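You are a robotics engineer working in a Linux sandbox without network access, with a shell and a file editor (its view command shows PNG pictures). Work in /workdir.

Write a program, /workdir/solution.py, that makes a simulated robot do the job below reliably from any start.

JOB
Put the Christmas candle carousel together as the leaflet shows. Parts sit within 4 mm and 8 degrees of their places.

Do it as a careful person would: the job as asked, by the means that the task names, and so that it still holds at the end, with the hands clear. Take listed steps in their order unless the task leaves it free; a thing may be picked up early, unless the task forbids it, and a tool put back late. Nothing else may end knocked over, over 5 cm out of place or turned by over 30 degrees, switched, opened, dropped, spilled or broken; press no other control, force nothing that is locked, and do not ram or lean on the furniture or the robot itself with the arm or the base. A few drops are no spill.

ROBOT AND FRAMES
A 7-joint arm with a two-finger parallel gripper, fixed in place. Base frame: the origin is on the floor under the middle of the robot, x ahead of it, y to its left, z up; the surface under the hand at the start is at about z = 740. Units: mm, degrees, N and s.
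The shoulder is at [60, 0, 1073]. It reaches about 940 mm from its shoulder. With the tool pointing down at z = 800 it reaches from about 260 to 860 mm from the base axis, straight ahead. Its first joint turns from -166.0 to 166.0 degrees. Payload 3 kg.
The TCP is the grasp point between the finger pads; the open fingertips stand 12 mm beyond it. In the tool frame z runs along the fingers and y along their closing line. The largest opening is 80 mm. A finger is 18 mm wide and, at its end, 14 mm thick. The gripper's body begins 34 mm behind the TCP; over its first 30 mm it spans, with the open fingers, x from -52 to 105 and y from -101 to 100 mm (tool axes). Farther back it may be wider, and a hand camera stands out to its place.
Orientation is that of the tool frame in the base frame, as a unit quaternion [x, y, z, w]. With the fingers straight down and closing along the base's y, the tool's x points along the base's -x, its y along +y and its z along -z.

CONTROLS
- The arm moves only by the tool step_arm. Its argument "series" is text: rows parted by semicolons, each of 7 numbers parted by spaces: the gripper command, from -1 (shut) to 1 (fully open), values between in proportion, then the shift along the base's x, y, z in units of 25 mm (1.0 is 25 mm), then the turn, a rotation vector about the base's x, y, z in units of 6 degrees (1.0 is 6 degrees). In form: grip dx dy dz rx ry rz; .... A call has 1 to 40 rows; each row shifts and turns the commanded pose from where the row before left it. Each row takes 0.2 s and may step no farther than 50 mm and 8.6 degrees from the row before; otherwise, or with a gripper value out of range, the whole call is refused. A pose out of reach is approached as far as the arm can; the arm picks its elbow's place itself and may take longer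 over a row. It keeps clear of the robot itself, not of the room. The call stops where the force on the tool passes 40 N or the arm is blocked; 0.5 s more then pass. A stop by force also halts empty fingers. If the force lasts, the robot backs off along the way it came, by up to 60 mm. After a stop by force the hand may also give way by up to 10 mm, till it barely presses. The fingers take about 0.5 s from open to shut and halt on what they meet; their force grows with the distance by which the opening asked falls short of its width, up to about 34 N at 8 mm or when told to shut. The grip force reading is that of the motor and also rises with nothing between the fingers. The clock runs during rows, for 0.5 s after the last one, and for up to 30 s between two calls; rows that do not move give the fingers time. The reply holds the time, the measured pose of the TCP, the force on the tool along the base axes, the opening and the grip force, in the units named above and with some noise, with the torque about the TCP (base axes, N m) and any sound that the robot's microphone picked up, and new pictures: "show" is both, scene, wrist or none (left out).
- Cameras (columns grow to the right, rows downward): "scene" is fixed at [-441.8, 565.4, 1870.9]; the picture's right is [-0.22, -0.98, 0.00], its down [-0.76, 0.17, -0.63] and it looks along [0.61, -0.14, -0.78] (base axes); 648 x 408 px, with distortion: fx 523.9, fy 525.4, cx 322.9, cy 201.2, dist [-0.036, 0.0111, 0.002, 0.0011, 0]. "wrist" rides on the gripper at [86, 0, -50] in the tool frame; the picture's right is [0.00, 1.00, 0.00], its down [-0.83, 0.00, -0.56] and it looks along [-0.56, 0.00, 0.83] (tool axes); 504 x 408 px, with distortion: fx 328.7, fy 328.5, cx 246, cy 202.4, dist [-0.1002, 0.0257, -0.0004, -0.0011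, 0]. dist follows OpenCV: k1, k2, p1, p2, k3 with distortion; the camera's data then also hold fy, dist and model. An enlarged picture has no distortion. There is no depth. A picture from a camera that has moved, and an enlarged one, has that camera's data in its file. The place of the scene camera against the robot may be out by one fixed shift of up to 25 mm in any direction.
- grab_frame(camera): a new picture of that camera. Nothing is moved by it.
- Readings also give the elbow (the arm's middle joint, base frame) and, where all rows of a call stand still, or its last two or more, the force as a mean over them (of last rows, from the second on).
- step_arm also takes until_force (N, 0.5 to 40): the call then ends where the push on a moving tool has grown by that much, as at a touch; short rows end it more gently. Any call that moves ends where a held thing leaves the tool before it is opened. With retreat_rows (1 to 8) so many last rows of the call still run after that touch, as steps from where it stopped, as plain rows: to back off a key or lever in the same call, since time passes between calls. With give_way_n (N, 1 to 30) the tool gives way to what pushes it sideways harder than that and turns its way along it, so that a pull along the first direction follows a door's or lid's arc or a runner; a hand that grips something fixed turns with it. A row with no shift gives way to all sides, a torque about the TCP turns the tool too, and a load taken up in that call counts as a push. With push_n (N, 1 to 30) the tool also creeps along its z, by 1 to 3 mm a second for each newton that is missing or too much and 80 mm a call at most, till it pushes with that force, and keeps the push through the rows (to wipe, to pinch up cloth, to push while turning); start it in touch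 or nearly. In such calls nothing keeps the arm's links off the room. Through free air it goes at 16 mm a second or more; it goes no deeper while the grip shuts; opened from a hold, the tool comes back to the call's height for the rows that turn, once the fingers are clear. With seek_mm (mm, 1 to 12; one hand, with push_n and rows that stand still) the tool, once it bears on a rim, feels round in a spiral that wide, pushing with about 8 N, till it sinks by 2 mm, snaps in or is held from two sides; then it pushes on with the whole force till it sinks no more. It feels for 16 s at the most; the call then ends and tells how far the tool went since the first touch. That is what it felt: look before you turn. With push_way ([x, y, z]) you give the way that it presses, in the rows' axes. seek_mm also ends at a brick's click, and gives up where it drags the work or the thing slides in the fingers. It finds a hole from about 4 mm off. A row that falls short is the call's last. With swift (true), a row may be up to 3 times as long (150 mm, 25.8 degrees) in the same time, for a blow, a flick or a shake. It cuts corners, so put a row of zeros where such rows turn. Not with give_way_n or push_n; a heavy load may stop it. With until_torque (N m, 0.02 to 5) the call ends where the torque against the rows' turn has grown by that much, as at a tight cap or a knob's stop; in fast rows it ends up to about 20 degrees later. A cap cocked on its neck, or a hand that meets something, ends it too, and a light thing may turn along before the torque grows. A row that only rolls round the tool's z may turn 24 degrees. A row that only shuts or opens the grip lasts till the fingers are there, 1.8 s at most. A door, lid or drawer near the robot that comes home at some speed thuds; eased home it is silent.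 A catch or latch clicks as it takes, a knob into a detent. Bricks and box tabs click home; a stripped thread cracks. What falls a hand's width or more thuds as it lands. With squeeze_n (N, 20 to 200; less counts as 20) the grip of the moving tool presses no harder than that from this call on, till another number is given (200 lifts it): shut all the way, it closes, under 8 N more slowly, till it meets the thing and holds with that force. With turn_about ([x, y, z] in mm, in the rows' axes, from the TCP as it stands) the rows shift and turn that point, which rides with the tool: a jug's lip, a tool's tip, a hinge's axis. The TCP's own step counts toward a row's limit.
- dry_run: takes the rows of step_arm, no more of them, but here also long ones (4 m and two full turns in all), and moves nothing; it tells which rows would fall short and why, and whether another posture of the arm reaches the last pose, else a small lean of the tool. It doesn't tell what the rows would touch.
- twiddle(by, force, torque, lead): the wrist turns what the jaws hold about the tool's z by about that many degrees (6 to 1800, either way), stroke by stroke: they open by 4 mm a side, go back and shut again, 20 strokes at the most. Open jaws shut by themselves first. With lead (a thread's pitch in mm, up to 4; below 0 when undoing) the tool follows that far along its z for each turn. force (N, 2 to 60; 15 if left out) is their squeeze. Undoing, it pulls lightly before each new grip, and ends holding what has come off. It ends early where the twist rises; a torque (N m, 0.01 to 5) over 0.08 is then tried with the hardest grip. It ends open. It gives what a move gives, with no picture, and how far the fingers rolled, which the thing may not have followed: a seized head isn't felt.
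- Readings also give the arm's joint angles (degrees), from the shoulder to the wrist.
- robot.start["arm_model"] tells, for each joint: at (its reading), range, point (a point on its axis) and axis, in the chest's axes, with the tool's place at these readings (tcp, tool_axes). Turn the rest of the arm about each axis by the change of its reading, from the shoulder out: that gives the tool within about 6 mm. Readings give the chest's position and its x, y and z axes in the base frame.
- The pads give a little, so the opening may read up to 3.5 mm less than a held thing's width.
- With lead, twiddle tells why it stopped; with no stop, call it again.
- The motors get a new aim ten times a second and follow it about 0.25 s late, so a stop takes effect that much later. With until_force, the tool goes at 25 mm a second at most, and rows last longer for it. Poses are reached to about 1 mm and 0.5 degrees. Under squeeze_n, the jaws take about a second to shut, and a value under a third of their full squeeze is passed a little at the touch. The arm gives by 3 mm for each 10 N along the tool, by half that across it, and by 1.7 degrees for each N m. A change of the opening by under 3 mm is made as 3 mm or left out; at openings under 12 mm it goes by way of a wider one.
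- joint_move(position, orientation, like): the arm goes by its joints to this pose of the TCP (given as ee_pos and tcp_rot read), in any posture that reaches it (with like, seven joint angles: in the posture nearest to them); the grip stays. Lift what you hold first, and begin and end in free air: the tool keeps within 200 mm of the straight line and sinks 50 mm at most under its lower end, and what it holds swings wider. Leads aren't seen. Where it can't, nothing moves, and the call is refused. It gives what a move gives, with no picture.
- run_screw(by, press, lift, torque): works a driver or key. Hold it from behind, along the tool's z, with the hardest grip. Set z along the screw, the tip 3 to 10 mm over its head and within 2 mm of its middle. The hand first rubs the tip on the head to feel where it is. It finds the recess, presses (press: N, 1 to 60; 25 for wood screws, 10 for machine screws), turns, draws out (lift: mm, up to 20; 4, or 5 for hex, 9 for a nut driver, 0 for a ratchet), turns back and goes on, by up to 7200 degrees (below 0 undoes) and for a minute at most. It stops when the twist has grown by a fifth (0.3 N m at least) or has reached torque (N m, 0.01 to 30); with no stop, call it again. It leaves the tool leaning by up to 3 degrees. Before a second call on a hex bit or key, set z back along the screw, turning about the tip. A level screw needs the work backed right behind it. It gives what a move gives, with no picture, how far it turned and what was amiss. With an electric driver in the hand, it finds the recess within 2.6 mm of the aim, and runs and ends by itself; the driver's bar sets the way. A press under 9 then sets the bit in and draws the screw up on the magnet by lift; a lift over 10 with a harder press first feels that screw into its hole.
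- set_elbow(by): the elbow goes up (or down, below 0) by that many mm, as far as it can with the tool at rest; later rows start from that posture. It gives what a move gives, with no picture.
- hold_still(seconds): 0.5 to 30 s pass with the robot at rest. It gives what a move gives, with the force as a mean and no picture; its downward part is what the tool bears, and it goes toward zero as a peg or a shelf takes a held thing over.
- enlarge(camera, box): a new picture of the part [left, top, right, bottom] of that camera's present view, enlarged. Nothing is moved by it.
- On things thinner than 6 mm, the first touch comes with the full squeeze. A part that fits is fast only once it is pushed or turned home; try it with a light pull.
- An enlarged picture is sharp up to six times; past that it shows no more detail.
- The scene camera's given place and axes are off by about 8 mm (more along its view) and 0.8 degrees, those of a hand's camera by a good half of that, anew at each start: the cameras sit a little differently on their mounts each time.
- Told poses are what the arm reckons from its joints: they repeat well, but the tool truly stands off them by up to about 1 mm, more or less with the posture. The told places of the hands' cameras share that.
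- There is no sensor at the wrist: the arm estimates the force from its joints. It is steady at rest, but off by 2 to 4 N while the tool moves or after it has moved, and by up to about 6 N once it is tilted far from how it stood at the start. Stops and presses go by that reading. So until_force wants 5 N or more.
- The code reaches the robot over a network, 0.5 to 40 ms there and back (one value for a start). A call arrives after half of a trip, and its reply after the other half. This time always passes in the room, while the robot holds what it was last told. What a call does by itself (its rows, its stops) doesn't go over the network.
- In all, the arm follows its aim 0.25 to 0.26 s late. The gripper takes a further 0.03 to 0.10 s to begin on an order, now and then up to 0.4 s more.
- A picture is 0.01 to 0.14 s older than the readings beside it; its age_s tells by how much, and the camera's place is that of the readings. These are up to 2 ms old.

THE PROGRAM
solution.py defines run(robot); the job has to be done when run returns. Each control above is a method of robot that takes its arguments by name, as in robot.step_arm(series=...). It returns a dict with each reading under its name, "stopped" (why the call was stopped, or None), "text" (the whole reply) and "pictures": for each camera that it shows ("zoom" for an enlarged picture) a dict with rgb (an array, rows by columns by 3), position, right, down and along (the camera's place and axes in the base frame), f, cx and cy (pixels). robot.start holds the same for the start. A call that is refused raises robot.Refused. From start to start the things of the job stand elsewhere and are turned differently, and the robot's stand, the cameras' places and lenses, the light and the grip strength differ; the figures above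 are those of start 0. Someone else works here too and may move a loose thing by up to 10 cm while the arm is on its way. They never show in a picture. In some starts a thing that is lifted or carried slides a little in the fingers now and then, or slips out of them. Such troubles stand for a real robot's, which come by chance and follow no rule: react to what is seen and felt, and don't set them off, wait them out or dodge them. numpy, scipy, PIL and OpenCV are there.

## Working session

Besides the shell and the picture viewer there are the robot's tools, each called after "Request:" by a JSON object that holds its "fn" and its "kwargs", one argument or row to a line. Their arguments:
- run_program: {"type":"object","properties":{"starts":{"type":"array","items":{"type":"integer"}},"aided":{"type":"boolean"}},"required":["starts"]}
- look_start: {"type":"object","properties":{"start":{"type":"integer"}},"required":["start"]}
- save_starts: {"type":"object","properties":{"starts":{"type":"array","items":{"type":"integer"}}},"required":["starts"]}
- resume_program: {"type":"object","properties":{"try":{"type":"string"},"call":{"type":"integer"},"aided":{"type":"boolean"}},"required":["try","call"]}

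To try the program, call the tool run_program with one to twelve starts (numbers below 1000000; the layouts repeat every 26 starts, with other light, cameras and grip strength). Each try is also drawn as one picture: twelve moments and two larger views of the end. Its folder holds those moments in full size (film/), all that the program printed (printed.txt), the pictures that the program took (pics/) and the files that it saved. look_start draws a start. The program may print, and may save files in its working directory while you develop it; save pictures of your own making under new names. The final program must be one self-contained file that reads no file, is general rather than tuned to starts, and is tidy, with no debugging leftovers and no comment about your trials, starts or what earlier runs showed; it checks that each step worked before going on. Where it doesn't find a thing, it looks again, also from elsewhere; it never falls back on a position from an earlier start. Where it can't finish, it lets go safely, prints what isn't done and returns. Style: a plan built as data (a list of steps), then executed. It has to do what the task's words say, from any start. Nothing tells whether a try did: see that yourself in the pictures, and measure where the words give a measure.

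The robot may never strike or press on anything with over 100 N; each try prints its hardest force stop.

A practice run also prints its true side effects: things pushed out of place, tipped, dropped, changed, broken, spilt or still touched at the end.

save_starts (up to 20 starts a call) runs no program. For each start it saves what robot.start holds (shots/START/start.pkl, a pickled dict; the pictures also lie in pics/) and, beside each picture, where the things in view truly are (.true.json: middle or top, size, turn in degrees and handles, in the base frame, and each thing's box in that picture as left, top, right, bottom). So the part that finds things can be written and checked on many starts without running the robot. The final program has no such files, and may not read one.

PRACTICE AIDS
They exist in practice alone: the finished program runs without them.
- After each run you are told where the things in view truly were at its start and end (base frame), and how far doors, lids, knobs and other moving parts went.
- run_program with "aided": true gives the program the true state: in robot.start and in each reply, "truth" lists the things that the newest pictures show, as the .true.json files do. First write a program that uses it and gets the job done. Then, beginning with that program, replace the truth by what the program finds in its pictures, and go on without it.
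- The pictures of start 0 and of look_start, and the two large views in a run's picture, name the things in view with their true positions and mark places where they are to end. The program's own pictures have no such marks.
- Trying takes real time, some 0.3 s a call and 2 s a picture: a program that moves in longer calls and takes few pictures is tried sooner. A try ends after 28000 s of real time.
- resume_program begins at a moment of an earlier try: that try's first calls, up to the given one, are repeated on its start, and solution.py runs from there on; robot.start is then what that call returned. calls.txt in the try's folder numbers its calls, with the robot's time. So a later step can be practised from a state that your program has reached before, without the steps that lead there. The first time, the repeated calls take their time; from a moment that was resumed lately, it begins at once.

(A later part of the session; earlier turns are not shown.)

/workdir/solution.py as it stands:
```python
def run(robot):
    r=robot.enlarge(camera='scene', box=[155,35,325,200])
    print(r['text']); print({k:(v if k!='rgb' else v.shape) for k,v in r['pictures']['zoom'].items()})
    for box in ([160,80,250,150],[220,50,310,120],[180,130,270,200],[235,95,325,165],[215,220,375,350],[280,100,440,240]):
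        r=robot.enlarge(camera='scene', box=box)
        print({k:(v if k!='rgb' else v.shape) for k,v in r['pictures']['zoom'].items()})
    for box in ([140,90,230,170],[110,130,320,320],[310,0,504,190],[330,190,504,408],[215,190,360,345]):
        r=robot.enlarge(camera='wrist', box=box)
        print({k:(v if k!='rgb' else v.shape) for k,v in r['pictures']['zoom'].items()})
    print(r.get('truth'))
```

View /workdir/pics/a.png

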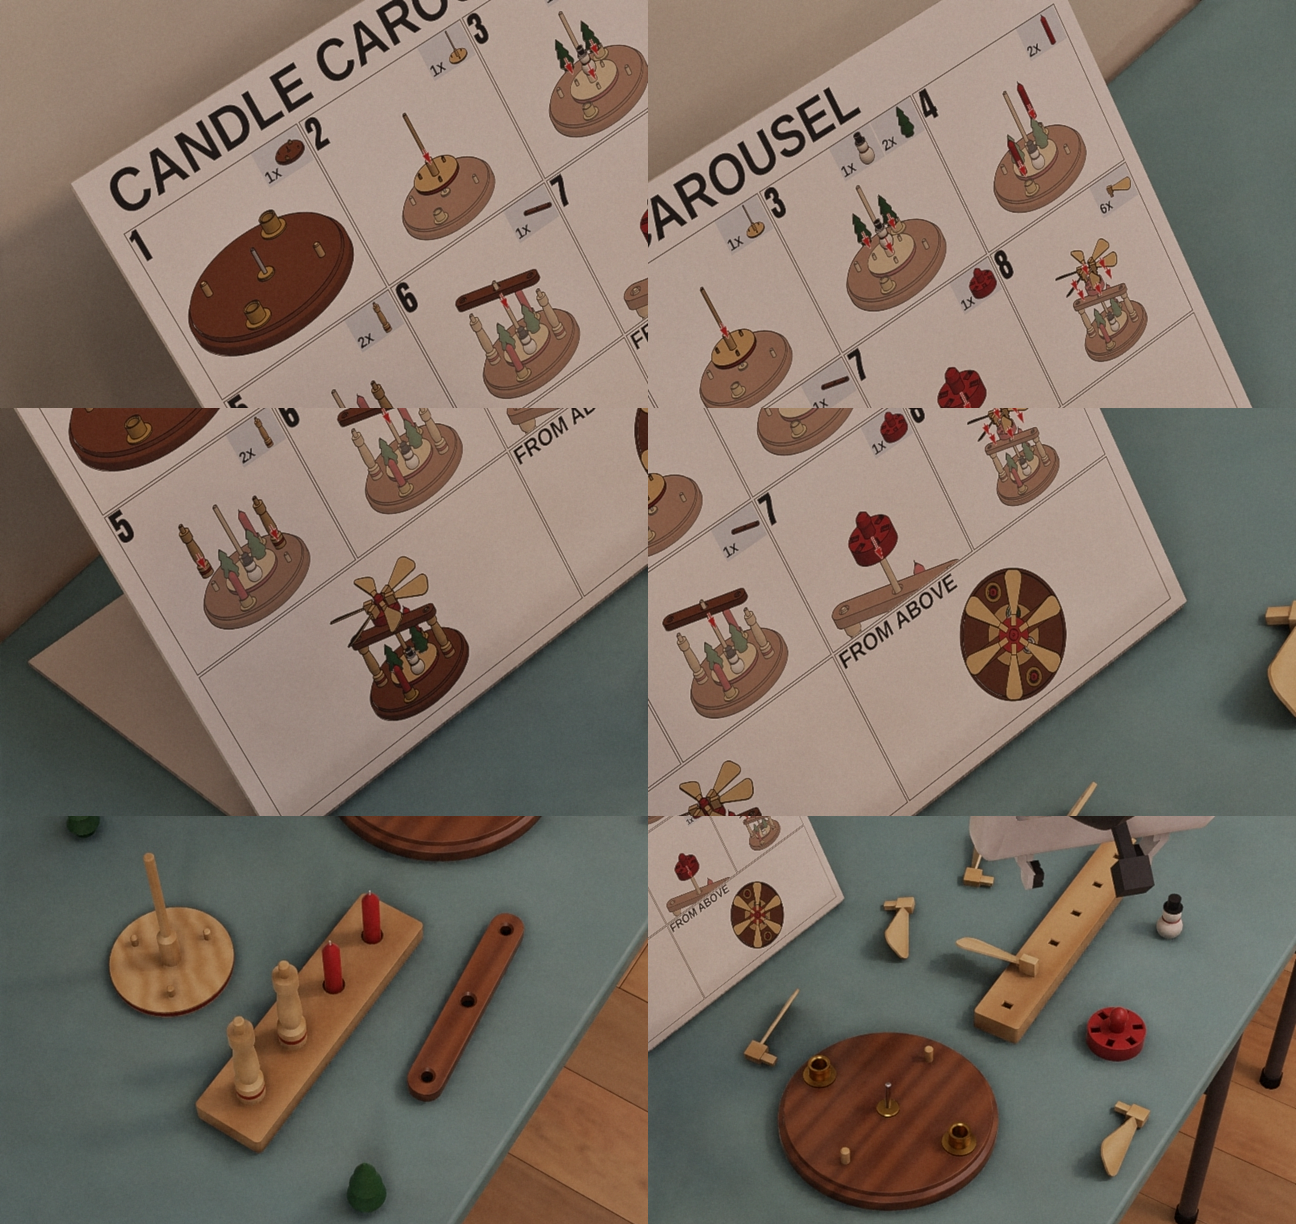

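View /workdir/pics/b.png

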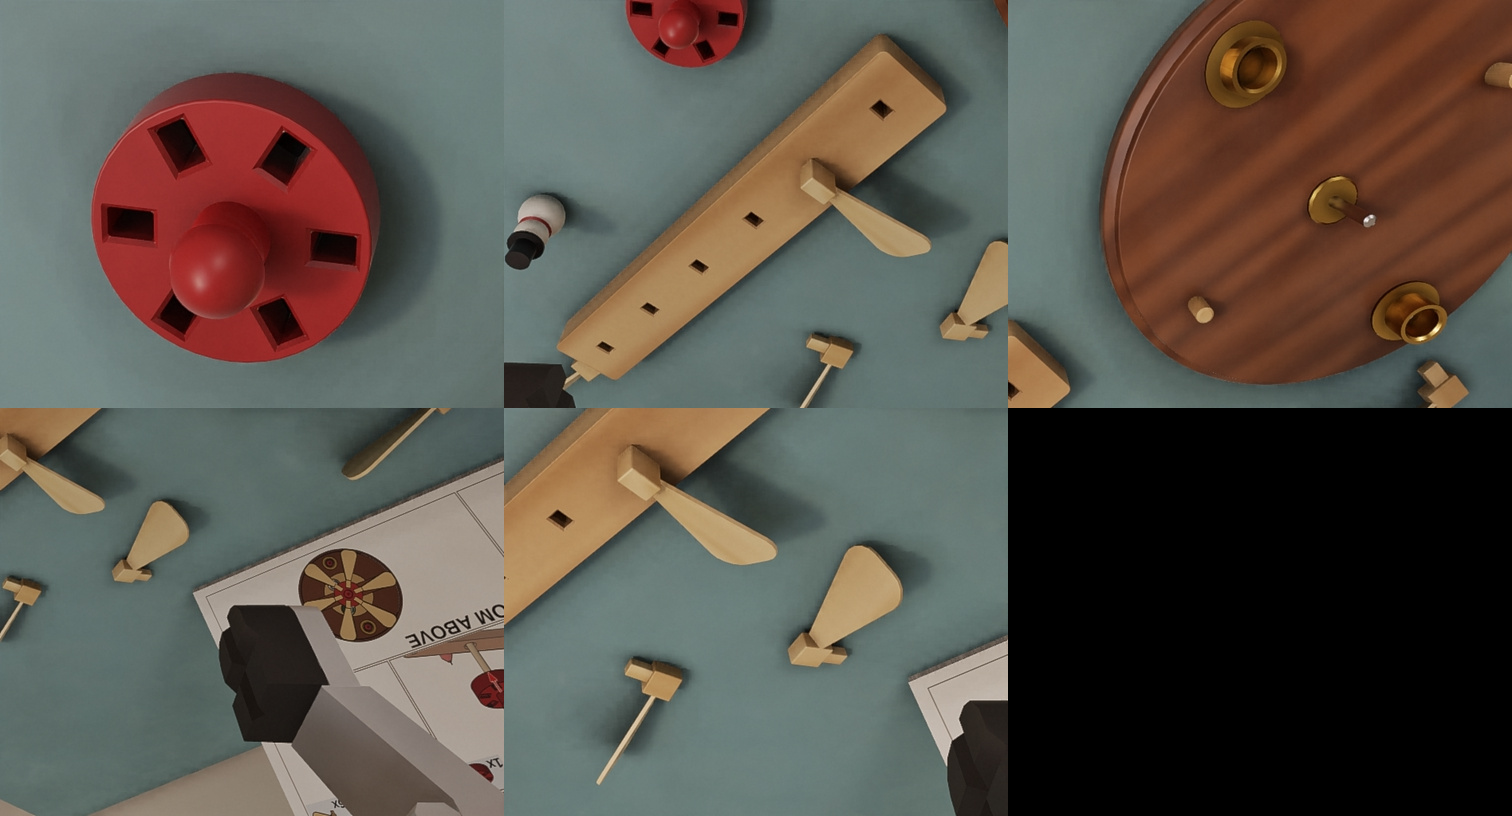

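```bash
cd /workdir; python3 - <<'E'
import json, pickle, numpy as np
for s in range(0,28):
    d=pickle.load(open(f'shots/{s}/start.pkl','rb'))
    T=json.load(open(f'shots/{s}/pics/000_scene.true.json'))['things']
    b=[t for t in T if t['name']=='carousel base'][0]
    print(s,'ee',d['ee_pos'],d['tcp_rot'],'chest',d['chest position'],'base',b['centre'],b['yaw'],b['foot_top_z'],len(T), 'cam',np.round(d['pictures']['scene']['position']), d['pictures']['scene']['f'], d['pictures']['wrist']['f'])
    print('    ',' '.join(f"({t['centre'][0]:.0f},{t['centre'][1]:.0f} r{np.hypot(*t['centre'][:2]):.0f} y{t['yaw']:.0f} t{t['tilt']})" for t in T if t['name']=='fan vane'))
print(set((t['name'],tuple(t['size'])) for s in range(40) for t in json.load(open(f'shots/{s}/pics/000_scene.true.json'))['things']))
E
```

```text
0 ee [500.4, 179.7, 1018.8] [0.0, 1.0, 0.0, 0.0] chest [0.0, -0.1, 1073.1] base [488.0, 354.0, 768.0] -45.0 [740.0, 797.0] 16 cam [-442.  565. 1871.] 523.9 328.7
     (623,434 r759 y-41 t90) (655,199 r685 y46 t3) (416,149 r442 y137 t90) (742,287 r796 y158 t80) (830,164 r846 y-26 t90)
1 ee [394.2, 303.4, 1070.0] [0.0, 1.0, -0.001, 0.0] chest [-0.2, -0.0, 1073.1] base [478.0, -5.0, 768.0] -12.0 [740.0, 797.0] 16 cam [  74. -531. 1757.] 366.3 328.7
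     (332,-199 r387 y162 t89) (678,116 r688 y43 t90) (559,-224 r602 y55 t80) (356,-453 r576 y-158 t80) (620,-320 r698 y-4 t90)
2 ee [100.8, 501.2, 1068.4] [0.0, 1.0, 0.0, 0.0] chest [0.2, -0.0, 1072.9] base [404.0, 457.0, 768.0] -45.0 [740.0, 797.0] 16 cam [ 450. -530. 1408.] 499.3 328.7
     (567,82 r573 y5 t90) (428,241 r491 y-37 t90) (624,459 r775 y46 t90) (802,263 r844 y-2 t90) (817,112 r825 y158 t90)
3 ee [-36.0, 378.6, 1043.2] [0.0, 1.0, 0.0, 0.0] chest [-0.1, -0.1, 1073.0] base [428.0, 442.0, 768.0] -50.0 [740.0, 797.0] 16 cam [ 601. -396. 1488.] 406.7 328.7
     (576,147 r594 y-47 t90) (282,254 r380 y-5 t29) (449,221 r500 y51 t90) (694,237 r733 y105 t90) (633,43 r634 y171 t90)
4 ee [5.6, 420.7, 1091.5] [0.0, 1.0, 0.0, 0.0] chest [0.0, -0.2, 1072.9] base [523.0, 381.0, 768.0] -49.0 [740.0, 797.0] 16 cam [ 434. -368. 1625.] 359.6 328.7
     (899,79 r902 y-114 t90) (740,308 r802 y-22 t80) (706,-84 r711 y-83 t90) (437,213 r486 y93 t80) (682,260 r730 y-54 t90)
5 ee [202.5, 384.9, 1022.0] [0.0, 1.0, 0.0, 0.0] chest [0.1, -0.0, 1073.1] base [544.0, 362.0, 768.0] -44.0 [740.0, 797.0] 16 cam [ 555. -515. 1485.] 432.0 328.7
     (772,337 r842 y96 t90) (482,175 r513 y-177 t90) (716,76 r720 y-54 t80) (907,-68 r910 y6 t80) (732,-44 r733 y-149 t90)
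6 ee [430.8, 269.2, 1077.0] [0.0, 1.0, 0.001, -0.001] chest [-0.1, -0.1, 1072.9] base [342.0, 410.0, 768.0] 129.0 [740.0, 797.0] 16 cam [-406.  697. 1508.] 437.3 328.7
     (480,300 r566 y47 t3) (691,436 r817 y13 t80) (619,319 r696 y-43 t90) (615,-49 r617 y-117 t90) (492,84 r499 y-146 t90)
7 ee [234.4, 446.8, 1072.6] [0.0, 1.0, -0.001, 0.0] chest [-0.1, -0.0, 1073.0] base [417.0, 417.0, 768.0] -45.0 [740.0, 797.0] 16 cam [ 501. -433. 1421.] 411.6 328.7
     (426,224 r481 y39 t89) (603,98 r611 y140 t90) (613,487 r783 y-122 t90) (804,140 r816 y-17 t80) (746,346 r822 y59 t90)
8 ee [382.5, 292.7, 1058.7] [0.0, 1.0, 0.0, 0.0] chest [-0.1, 0.0, 1072.9] base [356.0, 348.0, 768.0] -138.0 [740.0, 797.0] 16 cam [-381.  523. 1507.] 506.9 328.7
     (774,316 r836 y-50 t90) (576,274 r638 y44 t3) (532,81 r538 y-8 t80) (583,501 r769 y-12 t90) (806,123 r815 y-86 t80)
9 ee [480.4, -3.3, 1081.4] [0.0, 1.0, 0.0, 0.0] chest [0.2, 0.1, 1072.9] base [537.0, 385.0, 768.0] 136.0 [740.0, 797.0] 16 cam [-122.  598. 1606.] 351.8 328.7
     (759,285 r811 y15 t90) (848,190 r869 y127 t80) (568,99 r577 y-74 t90) (768,-66 r771 y85 t90) (590,187 r619 y128 t90)
10 ee [389.2, 289.6, 1023.2] [0.0, 1.0, 0.0, 0.0] chest [0.2, -0.0, 1072.9] base [556.0, 449.0, 768.0] -47.0 [740.0, 797.0] 16 cam [ 107.  698. 1634.] 407.8 328.7
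     (698,125 r709 y2 t90) (755,263 r799 y56 t3) (912,81 r916 y65 t29) (484,269 r554 y-41 t80) (849,330 r911 y-2 t90)
11 ee [360.0, 428.6, 1060.5] [-0.001, 1.0, -0.001, 0.0] chest [0.0, 0.2, 1073.1] base [407.0, 418.0, 768.0] -45.0 [740.0, 797.0] 16 cam [-659.  605. 1602.] 523.9 328.7
     (275,309 r414 y-121 t80) (633,398 r748 y14 t80) (718,323 r787 y-97 t90) (843,103 r849 y54 t90) (640,44 r642 y-63 t90)
12 ee [88.2, 407.0, 1006.4] [-0.001, 1.0, 0.0, 0.0] chest [0.0, -0.0, 1073.0] base [534.0, 356.0, 768.0] -46.0 [740.0, 797.0] 16 cam [ 864. -193. 1627.] 350.6 328.7
     (771,-57 r773 y-14 t80) (689,442 r819 y-124 t90) (927,182 r945 y-77 t90) (786,158 r802 y40 t3) (654,29 r655 y127 t90)
13 ee [238.9, 388.6, 1061.6] [0.0, 1.0, 0.0, 0.0] chest [-0.0, 0.0, 1072.8] base [430.0, 386.0, 768.0] -46.0 [740.0, 797.0] 16 cam [ 636. -767. 1808.] 523.9 328.7
     (264,276 r382 y-20 t80) (585,233 r630 y45 t3) (472,137 r491 y57 t90) (835,27 r835 y2 t90) (824,164 r840 y56 t80)
14 ee [361.7, 321.3, 1017.0] [0.0, 1.0, 0.0, 0.0] chest [-0.1, 0.0, 1073.1] base [413.0, 469.0, 768.0] -128.0 [740.0, 797.0] 16 cam [-231.  843. 1368.] 392.9 328.7
     (693,408 r804 y-141 t90) (793,90 r798 y-53 t90) (505,614 r795 y120 t90) (645,479 r803 y-37 t80) (755,344 r830 y-98 t90)
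15 ee [302.2, 406.9, 1036.7] [0.001, 1.0, -0.001, -0.001] chest [0.1, -0.0, 1073.0] base [430.0, 396.0, 768.0] -45.0 [740.0, 797.0] 16 cam [ 826. -435. 1379.] 451.3 328.7
     (665,306 r732 y37 t80) (848,301 r900 y-48 t90) (540,517 r748 y129 t90) (519,118 r532 y-57 t90) (833,124 r842 y90 t90)
16 ee [410.3, 162.3, 1009.0] [0.0, 1.0, 0.0, 0.0] chest [0.0, 0.0, 1072.9] base [476.0, 396.0, 768.0] -46.0 [740.0, 797.0] 16 cam [ 674. -223. 1675.] 334.2 328.7
     (767,354 r845 y-158 t80) (775,33 r776 y131 t80) (589,28 r590 y-55 t90) (837,219 r865 y-84 t80) (655,125 r667 y-19 t90)
17 ee [375.8, 414.9, 1026.2] [0.001, 1.0, 0.0, 0.0] chest [-0.1, 0.1, 1072.9] base [405.0, 275.0, 768.0] -142.0 [740.0, 797.0] 16 cam [ 841. -656. 1878.] 521.5 328.7
     (762,276 r810 y58 t90) (628,385 r737 y72 t80) (650,258 r699 y-61 t80) (587,77 r592 y95 t90) (472,125 r488 y-142 t90) (840,-79 r844 y-157 t90)
18 ee [318.4, 460.2, 1088.9] [0.0, 1.0, 0.0, 0.0] chest [0.0, -0.2, 1073.0] base [486.0, 328.0, 768.0] -40.0 [740.0, 797.0] 16 cam [ 542. -513. 1500.] 429.7 328.7
     (533,46 r535 y96 t90) (690,41 r691 y133 t90) (429,147 r453 y157 t90) (651,-73 r655 y-65 t80) (852,6 r852 y58 t90)
19 ee [401.4, 96.4, 1057.1] [0.0, 1.0, 0.0, 0.001] chest [-0.2, 0.1, 1072.9] base [419.0, 483.0, 768.0] -42.0 [740.0, 797.0] 16 cam [-253.  365. 1624.] 425.1 328.7
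     (554,384 r674 y45 t3) (731,274 r781 y130 t80) (736,432 r853 y-56 t80) (571,162 r594 y-22 t80) (390,261 r469 y157 t80)
20 ee [365.2, 330.1, 1051.7] [0.0, 1.0, 0.0, 0.0] chest [-0.0, -0.0, 1073.0] base [420.0, 430.0, 768.0] -62.0 [740.0, 797.0] 16 cam [-199.  357. 1655.] 430.3 328.7
     (560,319 r644 y43 t3) (547,79 r553 y-76 t90) (631,243 r676 y43 t3) (738,213 r768 y28 t90) (726,8 r726 y-60 t90)
21 ee [483.9, 162.0, 1017.6] [0.0, 1.0, 0.0, 0.0] chest [0.1, -0.1, 1072.9] base [417.0, 417.0, 768.0] -45.0 [740.0, 797.0] 16 cam [-691.  719. 1687.] 523.9 328.7
     (608,310 r682 y35 t90) (823,113 r831 y-68 t80) (777,296 r831 y-26 t90) (645,425 r772 y93 t90) (533,194 r567 y114 t90)
22 ee [-5.8, 450.0, 996.5] [0.0, 1.0, 0.0, 0.0] chest [-0.0, -0.1, 1073.2] base [413.0, 504.0, 768.0] -40.0 [740.0, 797.0] 16 cam [-320.  842. 1490.] 394.5 328.7
     (636,513 r817 y141 t80) (641,92 r648 y34 t90) (879,295 r927 y-19 t90) (686,368 r778 y-74 t80) (798,350 r871 y-139 t90)
23 ee [433.7, 311.5, 1030.5] [-0.002, 1.0, 0.001, 0.0] chest [-0.0, 0.1, 1073.0] base [488.0, 347.0, 768.0] -45.0 [740.0, 797.0] 16 cam [-708.  462. 1542.] 523.9 328.7
     (591,487 r766 y82 t90) (768,-61 r770 y-47 t90) (454,161 r482 y-27 t90) (742,259 r786 y-163 t80) (836,131 r846 y152 t90)
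24 ee [467.9, 127.3, 999.2] [-0.001, 1.0, 0.0, -0.001] chest [-0.2, -0.1, 1073.0] base [684.0, 113.0, 768.0] -84.0 [740.0, 797.0] 16 cam [ 248. -648. 1365.] 400.8 328.7
     (504,42 r506 y-179 t90) (638,-108 r647 y-101 t90) (459,-178 r492 y-36 t80) (779,-194 r803 y-28 t90) (694,-316 r763 y-177 t90)
25 ee [221.3, 301.7, 1024.7] [0.0, 1.0, 0.0, 0.0] chest [-0.1, -0.0, 1073.1] base [513.0, 452.0, 768.0] 49.0 [740.0, 797.0] 16 cam [ 462. -568. 1411.] 507.4 328.7
     (696,47 r698 y154 t90) (728,420 r840 y-11 t90) (525,215 r567 y-144 t90) (765,286 r817 y-72 t80) (806,200 r830 y39 t3)
26 ee [384.4, 156.7, 1003.3] [0.0, 1.0, 0.0, 0.0] chest [0.1, -0.1, 1073.1] base [488.0, 354.0, 768.0] -45.0 [740.0, 797.0] 16 cam [ 431. -945. 1584.] 523.9 328.7
     (623,434 r759 y-41 t90) (655,199 r685 y46 t3) (416,149 r442 y137 t90) (742,287 r796 y158 t80) (830,164 r846 y-26 t90)
27 ee [323.8, 453.8, 1066.0] [0.0, 1.0, -0.001, 0.0] chest [-0.0, 0.1, 1072.9] base [478.0, -5.0, 768.0] -12.0 [740.0, 797.0] 16 cam [ 218. -658. 1719.] 352.6 328.7
     (332,-199 r387 y162 t89) (678,116 r688 y43 t90) (559,-224 r602 y55 t80) (356,-453 r576 y-158 t80) (620,-320 r698 y-4 t90)
{('fan hub', (58.0, 57.0, 45.0)), ('carousel turntable', (100.0, 100.0, 147.0)), ('wooden snowman', (26.0, 26.0, 49.0)), ('carousel bridge', (180.0, 28.0, 12.0)), ('carousel candle', (14.0, 14.0, 70.0)), ('wooden tree', (29.0, 29.0, 58.0)), ('carousel post', (22.0, 22.0, 104.0)), ('carousel base', (210.0, 210.0, 57.0)), ('fan vane', (89.0, 34.0, 34.0))}
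```

```bash
mkdir -p /workdir/dev; cd /workdir
cat > dev/x0.py <<'E'
import numpy as np, pickle
from scipy.spatial.transform import Rotation as Rot
CAM_P=np.array([86.,0,-50]); 
def unit(v): v=np.asarray(v,float); return v/np.linalg.norm(v)
ca=np.radians(34.2)
CAM_R=np.array([[0,1,0],[-np.cos(ca),0,-np.sin(ca)],[-np.sin(ca),0,np.cos(ca)]]).T
class Arm:
    def __init__(s,robot):
        s.robot=robot; s.r=robot.start; s.grip=1.0 if s.r['opening']>75 else -1.0; s.shots=[]
    @property
    def p(s): return np.array(s.r['ee_pos'],float)
    @property
    def R(s): return Rot.from_quat(s.r['tcp_rot']).as_matrix()
    def rows(s,p,R,speed=45,turn=8,p0=None,R0=None):
        p0=s.p if p0 is None else p0; R0=s.R if R0 is None else R0
        d=np.asarray(p,float)-p0; w=np.degrees(Rot.from_matrix(R@R0.T).as_rotvec())
        n=int(max(1,np.ceil(np.linalg.norm(d)/speed),np.ceil(np.linalg.norm(w)/turn)))
        return [[s.grip,*(d/n/25),*(w/n/6)]]*n
    def step(s,rows,**k):
        for i in range(0,len(rows),40):
            s.r=s.robot.step_arm(series='; '.join(' '.join(f'{x:.4f}' for x in r) for r in rows[i:i+40]),**k)
            if s.r['stopped']: print('STOP',s.r['stopped']); break
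        return s.r
    def go(s,p,R,speed=45,turn=8,**k):
        s.step(s.rows(p,R,speed,turn),**k)
        e=s.p-p; a=np.degrees(Rot.from_matrix(s.R@R.T).magnitude())
        if np.linalg.norm(e)>1.5 or a>1: print('off',np.round(e,1),round(a,1),s.r['joint angles'])
    def jgo(s,p,R,like=None):
        k={} if like is None else dict(like=list(like))
        s.r=s.robot.joint_move(position=list(map(float,p)),orientation=list(Rot.from_matrix(R).as_quat()),**k)
    def setgrip(s,mm,**k):
        s.grip=float(np.clip(mm/40-1,-1,1)); return s.step([[s.grip,0,0,0,0,0,0]],**k)
    def snap(s,tag,box=None,camera='wrist'):
        if box is None:
            r=s.robot.grab_frame(camera=camera); pic=r['pictures'][camera]
        else:
            r=s.robot.enlarge(camera=camera,box=[int(round(b)) for b in box]); pic=r['pictures']['zoom']
        s.shots.append(dict(tag=tag,pic=pic,p=s.p,R=s.R,opening=s.r['opening'],joints=s.r['joint angles'],truth=r.get('truth')))
        return pic
    def save(s,name='shots.pkl'): pickle.dump(s.shots,open(name,'wb'))
def view_pose(T,az,el,dist):
    """camera looks at T along azimuth az, el degrees off straight down"""
    a,e=np.radians(az),np.radians(el)
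    along=np.array([np.cos(a)*np.sin(e),np.sin(a)*np.sin(e),-np.cos(e)])
    right=np.array([-np.sin(a),np.cos(a),0]); down=np.cross(along,right)
    R=np.c_[right,down,along]@CAM_R.T
    return np.asarray(T)-along*dist-R@CAM_P,R
def cbox(z,c=(246,202)): return [c[0]-252/z,c[1]-204/z,c[0]+252/z,c[1]+204/z]
def down(az):
    return view_pose([0,0,0],az,34.2,1)[1]
E
cat > dev/t.py <<'E'
def run(robot):
    A=Arm(robot)
    T=robot.start['truth']
    for t in T: print(t)
    base=[t for t in T if t['name']=='carousel base'][0]['centre']
    B=np.array([base[0],base[1],760.])
    for az,el,d in [(0,34.2,330),(60,34.2,330),(120,34.2,330),(-60,34.2,330),(-120,34.2,330),(-60,0,300),(0,0,300),(60,10,300),(0,55,330),(70,55,330),(-70,55,330)]:
        p,R=view_pose(B,az,el,d)
        A.go(p,R); print(az,el,A.r['joint angles'],A.p-p)
        A.snap(f'base {az} {el}',cbox(1.3))
    print(A.r['text'])
    print(robot.dry_run(series='1 30 0 0 0 0 0'))
    p,R=view_pose(B+[0,0,50],0,34.2,330); A.go(p,R)
    for mm in (80,50,20,0):
        A.setgrip(mm); A.snap(f'fingers {mm}'); print(A.r['opening'],A.r['grasp_force'])
    A.snap('fingers z',[186,300,306,408])
    A.save()
E
cat dev/x0.py dev/t.py > solution.py
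```

```text
(no output)
```

Request:
{"fn": "run_program", "kwargs": {
  "starts": [1],
  "aided": true
}}

```text
start 1: the program ran to its end; ended at 40 s after 33 calls; force stops 0; side effects: none; picture: runs/004_start1/film.png
truly, at the start (base frame, mm): carousel base middle [478.0, -5.0, 768.0], turned -12.0 degrees; carousel turntable middle [611.0, 246.0, 813.0], turned 14.0 degrees; wooden tree middle [486.0, 465.0, 769.0], turned 29.0 degrees; wooden tree middle [738.0, 408.0, 769.0], turned 79.0 degrees; wooden snowman middle [319.0, 45.0, 764.0], turned -54.0 degrees; carousel post middle [451.0, 362.0, 811.0], turned -106.0 degrees; carousel candle middle [421.0, 255.0, 781.0], turned -106.0 degrees; carousel post middle [436.0, 309.0, 811.0], turned -106.0 degrees; carousel candle middle [406.0, 203.0, 781.0], turned -106.0 degrees; carousel bridge middle [303.0, 290.0, 746.0], turned 109.0 degrees; fan hub middle [387.0, -366.0, 762.0], turned 177.0 degrees; fan vane middle [332.0, -199.0, 752.0], turned 162.0 degrees; fan vane middle [678.0, 116.0, 752.0], turned 43.0 degrees; fan vane middle [559.0, -224.0, 751.0], turned 55.0 degrees; fan vane middle [356.0, -453.0, 751.0], turned -158.0 degrees; fan vane middle [620.0, -320.0, 752.0], turned -4.0 degrees
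truly, at the end (base frame, mm): carousel base middle [478.0, -5.0, 768.0], turned -12.0 degrees; carousel turntable middle [611.0, 246.0, 813.0], turned 14.0 degrees; wooden tree middle [738.0, 408.0, 769.0], turned 79.0 degrees; wooden snowman middle [319.0, 45.0, 764.0], turned -54.0 degrees; carousel candle middle [421.0, 255.0, 781.0], turned -106.0 degrees; carousel post middle [436.0, 309.0, 811.0], turned -106.0 degrees; carousel candle middle [406.0, 203.0, 781.0], turned -106.0 degrees; carousel bridge middle [303.0, 290.0, 746.0], turned 109.0 degrees; fan hub middle [387.0, -366.0, 762.0], turned 177.0 degrees; fan vane middle [332.0, -199.0, 752.0], turned 162.0 degrees; fan vane middle [678.0, 116.0, 752.0], turned 43.0 degrees; fan vane middle [559.0, -224.0, 751.0], turned 55.0 degrees; fan vane middle [356.0, -453.0, 751.0], turned -158.0 degrees; fan vane middle [620.0, -320.0, 752.0], turned -4.0 degrees; fan vane middle [564.0, -541.0, 752.0], turned -55.0 degrees; post holder middle [429.0, 282.0, 755.0], turned -106.0 degrees
from here)', 'would fall short': 'row 1 (row 1: the arm is stretched; short by 311.0 mm and 0.0 degrees; no clear posture reaches the last pose from here)', 'truth': [{'name': 'carousel base', 'centre': [478.0, -5.0, 768.0], 'size': [210.0, 210.0, 57.0], 'yaw': -12.0, 'tilt': 0, 'foot_top_z': [740.0, 797.0]}, {'name': 'carousel turntable', 'centre': [611.0, 246.0, 813.0], 'size': [100.0, 100.0, 147.0], 'yaw': 14.0, 'tilt': 0, 'foot_top_z': [740.0, 887.0]}, {'name': 'wooden tree', 'centre': [486.0, 465.0, 769.0], 'size': [29.0, 29.0, 58.0], 'yaw': 29.0, 'tilt': 0, 'foot_top_z': [740.0, 798.0]}, {'name': 'wooden tree', 'centre': [738.0, 408.0, 769.0], 'size': [29.0, 29.0, 58.0], 'yaw': 79.0, 'tilt': 0, 'foot_top_z': [740.0, 798.0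]}, {'name': 'wooden snowman', 'centre': [319.0, 45.0, 764.0], 'size': [26.0, 26.0, 49.0], 'yaw': -54.0, 'tilt': 0, 'foot_top_z': [740.0, 789.0]}, {'name': 'carousel post', 'centre': [451.0, 362.0, 811.0], 'size': [22.0, 22.0, 104.0], 'yaw': -106.0, 'tilt': 0, 'foot_top_z': [759.0, 863.0]}, {'name': 'carousel candle', 'centre': [421.0, 255.0, 781.0], 'size': [14.0, 14.0, 70.0], 'yaw': -106.0, 'tilt': 0, 'foot_top_z': [746.0, 816.0]}, {'name': 'carousel post', 'centre': [436.0, 309.0, 811.0], 'size': [22.0, 22.0, 104.0], 'yaw': -106.0, 'tilt': 0, 'foot_top_z': [759.0, 863.0]}, {'name': 'carousel candle', 'centre': [406.0, 203.0, 781.0], 'size': [14.0, 14.0, 70.0], 'yaw': -106.0, 'tilt': 0, 'foot_top_z': [746.0, 816.0]}, {'name': 'carousel bridge', 'centre': [303.0, 290.0, 746.0], 'size': [180.0, 28.0, 12.0], 'yaw': 109.0, 'tilt': 0, 'foot_top_z': [740.0, 752.0]}, {'name': 'fan hub', 'centre': [387.0, -366.0, 762.0], 'size': [58.0, 57.0, 45.0], 'yaw': 177.0, 'tilt': 0, 'foot_top_z': [740.0, 785.0]}, {'name': 'fan vane', 'centre': [332.0, -199.0, 752.0], 'size': [89.0, 34.0, 34.0], 'yaw': 162.0, 'tilt': 89, 'foot_top_z': [728.0, 776.0]}, {'name': 'fan vane', 'centre': [678.0, 116.0, 752.0], 'size': [89.0, 34.0, 34.0], 'yaw': 43.0, 'tilt': 90, 'foot_top_z': [728.0, 776.0]}, {'name': 'fan vane', 'centre': [559.0, -224.0, 751.0], 'size': [89.0, 34.0, 34.0], 'yaw': 55.0, 'tilt': 80, 'foot_top_z': [726.0, 776.0]}, {'name': 'fan vane', 'centre': [356.0, -453.0, 751.0], 'size': [89.0, 34.0, 34.0], 'yaw': -158.0, 'tilt': 80, 'foot_top_z': [726.0, 776.0]}, {'name': 'fan vane', 'centre': [620.0, -320.0, 752.0], 'size': [89.0, 34.0, 34.0], 'yaw': -4.0, 'tilt': 90, 'foot_top_z': [728.0, 776.0]}], 'pictures': {}}
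80.0 0.0
50.0 0.2
19.9 0.0
0.0 19.9
```

```bash
cd /workdir; grep -v "^{'name" runs/004_start1/printed.txt | cut -c1-400 | head -40; ls runs/004_start1; cat > dev/mont.py <<'E'
import numpy as np, pickle, cv2, sys
def mont(ims,cols,path,scale=1.0,labels=None):
    h=max(i.shape[0] for i in ims); w=max(i.shape[1] for i in ims)
    rows=(len(ims)+cols-1)//cols
    out=np.zeros((rows*h,cols*w,3),np.uint8)
    for k,i in enumerate(ims):
        i=np.ascontiguousarray(i).copy()
        if labels: cv2.putText(i,str(labels[k]),(4,16),0,0.55,(255,255,0),1,cv2.LINE_AA)
        out[k//cols*h:k//cols*h+i.shape[0],k%cols*w:k%cols*w+i.shape[1]]=i
    if scale!=1: out=cv2.resize(out,None,fx=scale,fy=scale,interpolation=cv2.INTER_AREA if scale<1 else cv2.INTER_CUBIC)
    cv2.imwrite(path,out[...,::-1])
if __name__=='__main__':
    S=pickle.load(open(sys.argv[1],'rb'))
    idx=eval(sys.argv[2]); 
    mont([S[i]['pic']['rgb'] for i in idx],int(sys.argv[3]),'/workdir/pics/a.png',float(sys.argv[4]) if len(sys.argv)>4 else 1,[f"{i} {S[i]['tag']}" for i in idx])
E
python3 dev/mont.py runs/004_start1/shots.pkl "[0,3,6,8,9,11,13,14,15]" 3
```

```text
off [-1.  -1.2 -0.5] 0.3 [18.6, -37.3, -22.1, 165.6, -16.8, 50.9, 11.4]
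0 34.2 [18.6, -37.3, -22.1, 165.6, -16.8, 50.9, 11.4] [-1.01248531 -1.2        -0.53658951]
60 34.2 [29.0, -29.9, -44.4, 154.9, -26.9, 50.5, -53.6] [0.24375735 0.75871508 0.26341049]
120 34.2 [59.4, -15.3, -69.9, 138.2, -19.5, 48.6, -116.6] [-0.04375735 -0.04128492  1.16341049]
off [ 0.3  0.7 -1.7] 0.6 [27.2, -23.0, -15.2, 156.3, -8.6, 46.3, 79.5]
-60 34.2 [27.2, -23.0, -15.2, 156.3, -8.6, 46.3, 79.5] [ 0.34375735  0.74128492 -1.73658951]
-120 34.2 [-55.7, -12.7, 65.1, 138.7, 15.9, 47.9, 117.7] [ 0.15624265 -0.55871508 -0.03658951]
-60 0 [-53.6, 4.6, 38.8, 129.2, 22.3, 73.5, 34.4] [-0.11238025 -0.93946442  0.49319921]
0 0 [-43.3, 18.2, 46.0, 114.9, -10.4, 87.1, 8.8] [-0.3247605   1.1        -0.90680079]
60 10 [-46.4, -9.8, 53.1, 139.9, -13.4, 60.9, -46.7] [-0.5258625  -0.8677425  -0.58293918]
off [42.6  2.1 10.7] 17.3 [-56.6, -98.9, 75.1, 173.9, 83.9, 92.1, -63.9]
0 55 [-56.6, -98.9, 75.1, 173.9, 83.9, 92.1, -63.9] [42.56981832  2.1        10.72186106]
70 55 [-115.2, -58.4, 78.7, 146.7, 73.1, 88.0, -152.3] [-0.01445406 -0.4132922   0.22186106]
-70 55 [-46.6, -59.3, 83.9, 151.3, 48.8, 55.6, 65.5] [-0.71445406 -0.2867078   0.12186106]
clock: 33.4
ee_pos: [418.4, 156.5, 933.2]
tcp_rot: [0.567, 0.804, -0.102, 0.148]
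ft_force: [0.5, -0.7, -0.5]
torque: [-0.15, 0.02, 0.04]
opening: 80.0
grasp_force: 0.2
joint angles: [-46.6, -59.3, 83.9, 151.3, 48.8, 55.6, 65.5]
elbow: [-64.0, 250.9, 1242.0]
joints allow a turn about the tool's z of: [10.0, -320.0]
chest position: [-0.3, -0.0, 1073.1]
chest axes: [[1.0, 0.0, 0.0001], [0.0, 1.0, 0.0], [-0.0001, 0.0, 1.0]]
{'stopped': None, 'text': 'would fall short: row 1 (row 1: the arm is stretched; short by 311.0 mm and 0.0 degrees; no clear posture reaches the last pose from here)', 'would fall short': 'row 1 (row 1: the arm is stretched; short by 311.0 mm and 0.0 degrees; no clear posture reaches the last pose from here)', 'truth': [{'name': 'carousel base', 'centre': [478.0, -5.0, 768.0], 'size': [210.0, 210.
80.0 0.0
50.0 0.2
19.9 0.0
0.0 19.9
calls.txt
film
film.png
pics
printed.txt
shots.pkl
solution.py
```

View /workdir/pics/a.png

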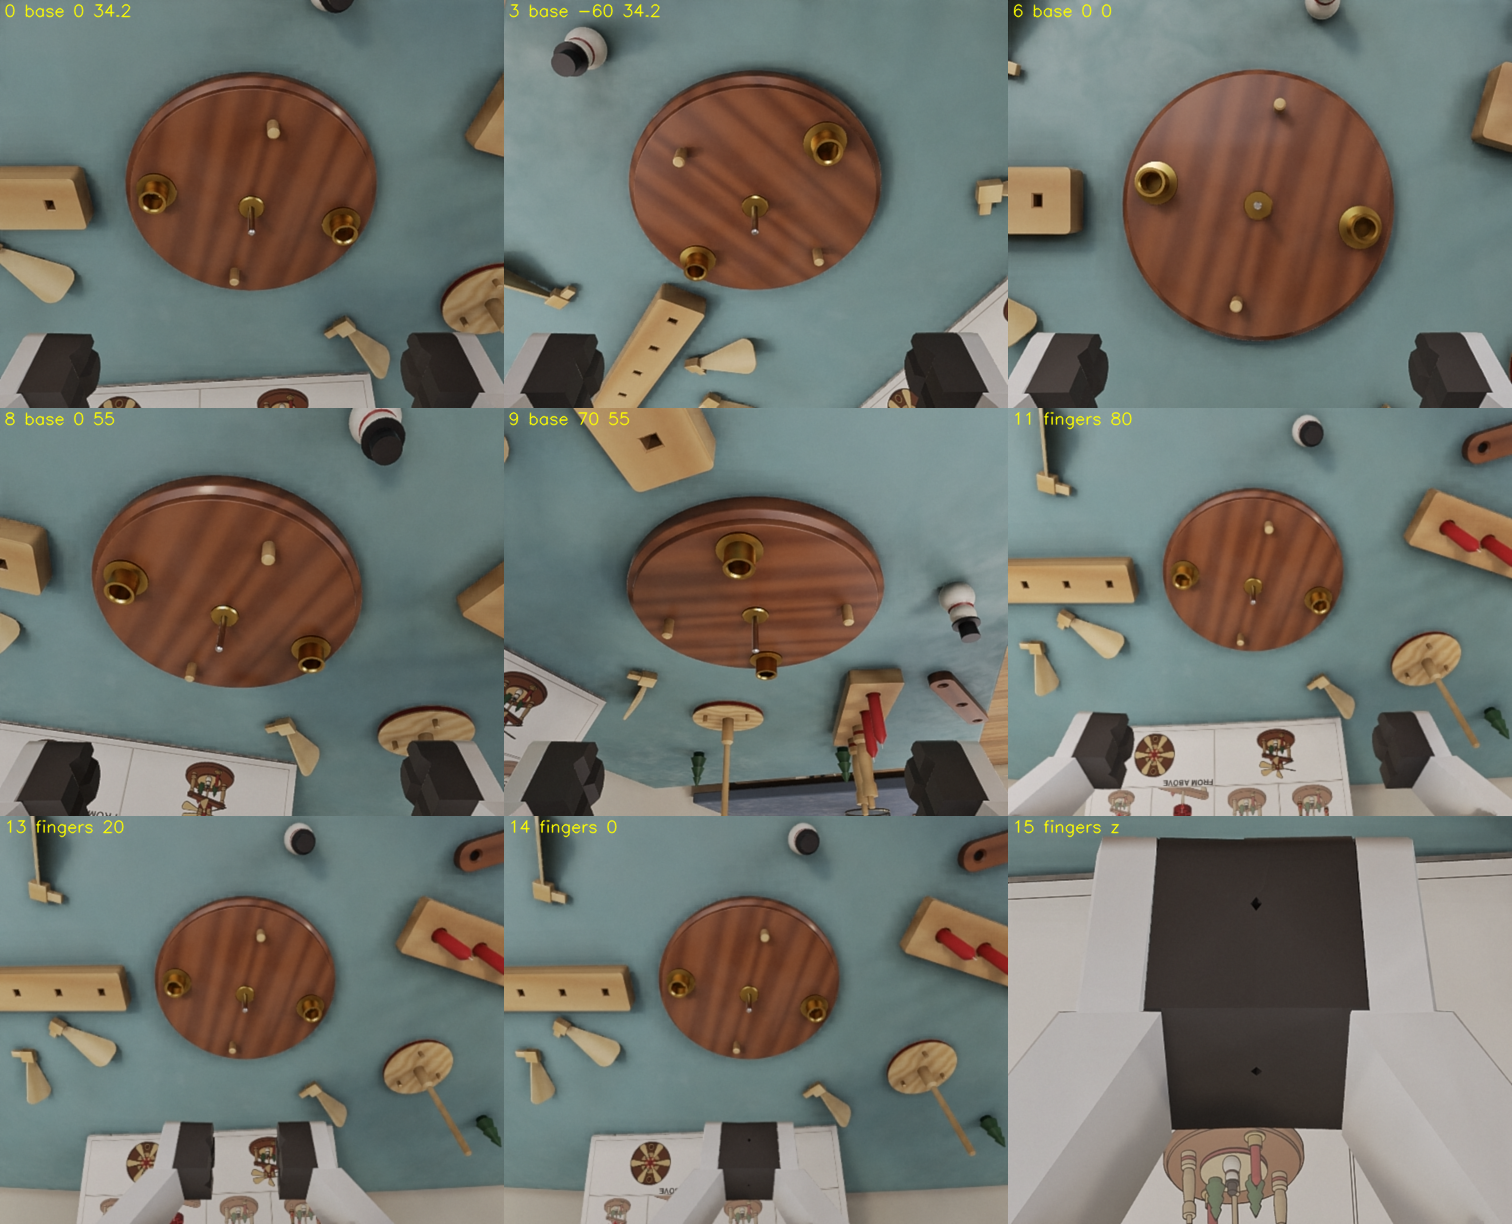

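```bash
cd /workdir; cat > dev/t.py <<'E'
def run(robot):
    A=Arm(robot)
    def look(tag,T,az,el,d,z,hi=1000):
        p,R=view_pose(T,az,el,d)
        if np.linalg.norm(p-A.p)>60:
            q=A.p.copy(); q[2]=max(q[2],hi); A.go(q,A.R)
            q=p.copy(); q[2]=max(q[2],hi)
            try: A.jgo(q,R,like=[np.degrees(np.arctan2(q[1],q[0])),0,0,130,0,50,0])
            except robot.Refused as e: print('ref',tag,az,el); return
        A.go(p,R); A.snap(f'{tag} {az} {el}',cbox(z))
    for mm in (80,30):
        A.setgrip(mm)
        A.snap('finger L',[246-mm*1.65-65,295,246-mm*1.65+35,385]); A.snap('finger R',[246+mm*1.65-35,295,246+mm*1.65+65,385])
    A.setgrip(80)
    look('leaf',[800,-70,850],-12,50,330,1.2)
    for b in ([60,60,250,220],[250,60,440,220],[60,170,250,330],[250,170,440,330]): A.snap('leaf',b)
    look('turn',[611,246,750],20,0,330,3.5)
    look('turn',[611,246,760],20,34,280,3)
    look('turn',[611,246,813],-20,70,300,2)
    A.snap('turn lo',cbox(5,(246,140))); A.snap('turn hi',cbox(6,(246,275)))
    look('tree',[738,408,769],30,34,220,4)
    look('tree',[738,408,769],60,72,250,4.5)
    look('post',[451,362,811],-16+180,34,250,2.5)
    look('post',[451,362,811],-16+180,72,280,3)
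    A.snap('post top',cbox(6,(246,250)));A.snap('post lo',cbox(6,(246,155)))
    look('candle',[406,203,790],164,72,280,4)
    look('rack',[429,282,760],70,0,330,1.7)
    look('bridge',[303,290,752],109,0,280,1.7)
    look('bridge',[303,290,752],199,50,250,1.9)
    A.snap('bridge c',cbox(6))
    look('snow',[319,45,765],130,34,200,4.5)
    look('snow',[319,45,765],100,70,260,5.5)
    look('hub',[387,-366,762],-45,0,200,3.8)
    look('hub',[387,-366,762],-45,34,200,3.8)
    look('hub',[387,-366,762],-130,70,250,5)
    for nm,T,y in (('v80',[559,-224,751],55),('v90',[620,-320,752],-4)):
        look(nm,T,-25,0,200,2.4)
        for az in (y-90,y,y+90,y+180):
            az=(az+180+25)%360-180-25
            look(nm,T,az,60,240,3.2,hi=950)
    A.save()
E
cat dev/x0.py dev/t.py > solution.py
```

```text
(no output)
```

Request:
{"fn": "run_program", "kwargs": {
  "starts": [1]
}}

```text
start 1: the program ran to its end; ended at 137 s after 120 calls; force stops 0; side effects: none; picture: runs/005_start1/film.png
truly, at the start (base frame, mm): carousel base middle [478.0, -5.0, 768.0], turned -12.0 degrees; carousel turntable middle [611.0, 246.0, 813.0], turned 14.0 degrees; wooden tree middle [486.0, 465.0, 769.0], turned 29.0 degrees; wooden tree middle [738.0, 408.0, 769.0], turned 79.0 degrees; wooden snowman middle [319.0, 45.0, 764.0], turned -54.0 degrees; carousel post middle [451.0, 362.0, 811.0], turned -106.0 degrees; carousel candle middle [421.0, 255.0, 781.0], turned -106.0 degrees; carousel post middle [436.0, 309.0, 811.0], turned -106.0 degrees; carousel candle middle [406.0, 203.0, 781.0], turned -106.0 degrees; carousel bridge middle [303.0, 290.0, 746.0], turned 109.0 degrees; fan hub middle [387.0, -366.0, 762.0], turned 177.0 degrees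; fan vane middle [332.0, -199.0, 752.0], turned 162.0 degrees; fan vane middle [678.0, 116.0, 752.0], turned 43.0 degrees; fan vane middle [559.0, -224.0, 751.0], turned 55.0 degrees; fan vane middle [356.0, -453.0, 751.0], turned -158.0 degrees; fan vane middle [620.0, -320.0, 752.0], turned -4.0 degrees
truly, at the end (base frame, mm): carousel base middle [478.0, -5.0, 768.0], turned -12.0 degrees; carousel turntable middle [611.0, 246.0, 813.0], turned 14.0 degrees; wooden tree middle [486.0, 465.0, 769.0], turned 29.0 degrees; wooden tree middle [738.0, 408.0, 769.0], turned 79.0 degrees; wooden snowman middle [319.0, 45.0, 764.0], turned -54.0 degrees; carousel post middle [451.0, 362.0, 811.0], turned -106.0 degrees; carousel candle middle [421.0, 255.0, 781.0], turned -106.0 degrees; carousel post middle [436.0, 309.0, 811.0], turned -106.0 degrees; carousel candle middle [406.0, 203.0, 781.0], turned -106.0 degrees; carousel bridge middle [303.0, 290.0, 746.0], turned 109.0 degrees; fan hub middle [387.0, -366.0, 762.0], turned 177.0 degrees; fan vane middle [332.0, -199.0, 752.0], turned 162.0 degrees; fan vane middle [678.0, 116.0, 752.0], turned 43.0 degrees; fan vane middle [559.0, -224.0, 751.0], turned 55.0 degrees; fan vane middle [356.0, -453.0, 751.0], turned -158.0 degrees; fan vane middle [620.0, -320.0, 752.0], turned -4.0 degrees
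off [-0.7  0.1  7.7] 0.2 [50.7, -43.0, -63.2, 173.7, -57.8, 46.2, -87.2]
ref v90 -25 0
ref v90 -184 60
```

```bash
cd /workdir; python3 - <<'E'
import pickle,sys
sys.path.insert(0,'dev')
from mont import *
S=pickle.load(open('runs/005_start1/shots.pkl','rb'))
print([(i,s['tag']) for i,s in enumerate(S)])
def m(idx,c,p,flip=True,sc=1): mont([S[i]['pic']['rgb'][::-1,::-1] if flip else S[i]['pic']['rgb'] for i in idx],c,p,sc,[f"{i} {S[i]['tag']}" for i in idx])
m([0,1,2,5,6,7,8,4],4,'pics/a.png')
m(range(9,21),4,'pics/b.png')
E
```

```text
[(0, 'finger L'), (1, 'finger R'), (2, 'finger L'), (3, 'finger R'), (4, 'leaf -12 50'), (5, 'leaf'), (6, 'leaf'), (7, 'leaf'), (8, 'leaf'), (9, 'turn 20 0'), (10, 'turn 20 34'), (11, 'turn -20 70'), (12, 'turn lo'), (13, 'turn hi'), (14, 'tree 30 34'), (15, 'tree 60 72'), (16, 'post 164 34'), (17, 'post 164 72'), (18, 'post top'), (19, 'post lo'), (20, 'candle 164 72'), (21, 'rack 70 0'), (22, 'bridge 109 0'), (23, 'bridge 199 50'), (24, 'bridge c'), (25, 'snow 130 34'), (26, 'snow 100 70'), (27, 'hub -45 0'), (28, 'hub -45 34'), (29, 'hub -130 70'), (30, 'v80 -25 0'), (31, 'v80 -35 60'), (32, 'v80 55 60'), (33, 'v80 145 60'), (34, 'v80 -125 60'), (35, 'v90 -94 60'), (36, 'v90 -4 60'), (37, 'v90 86 60')]
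```

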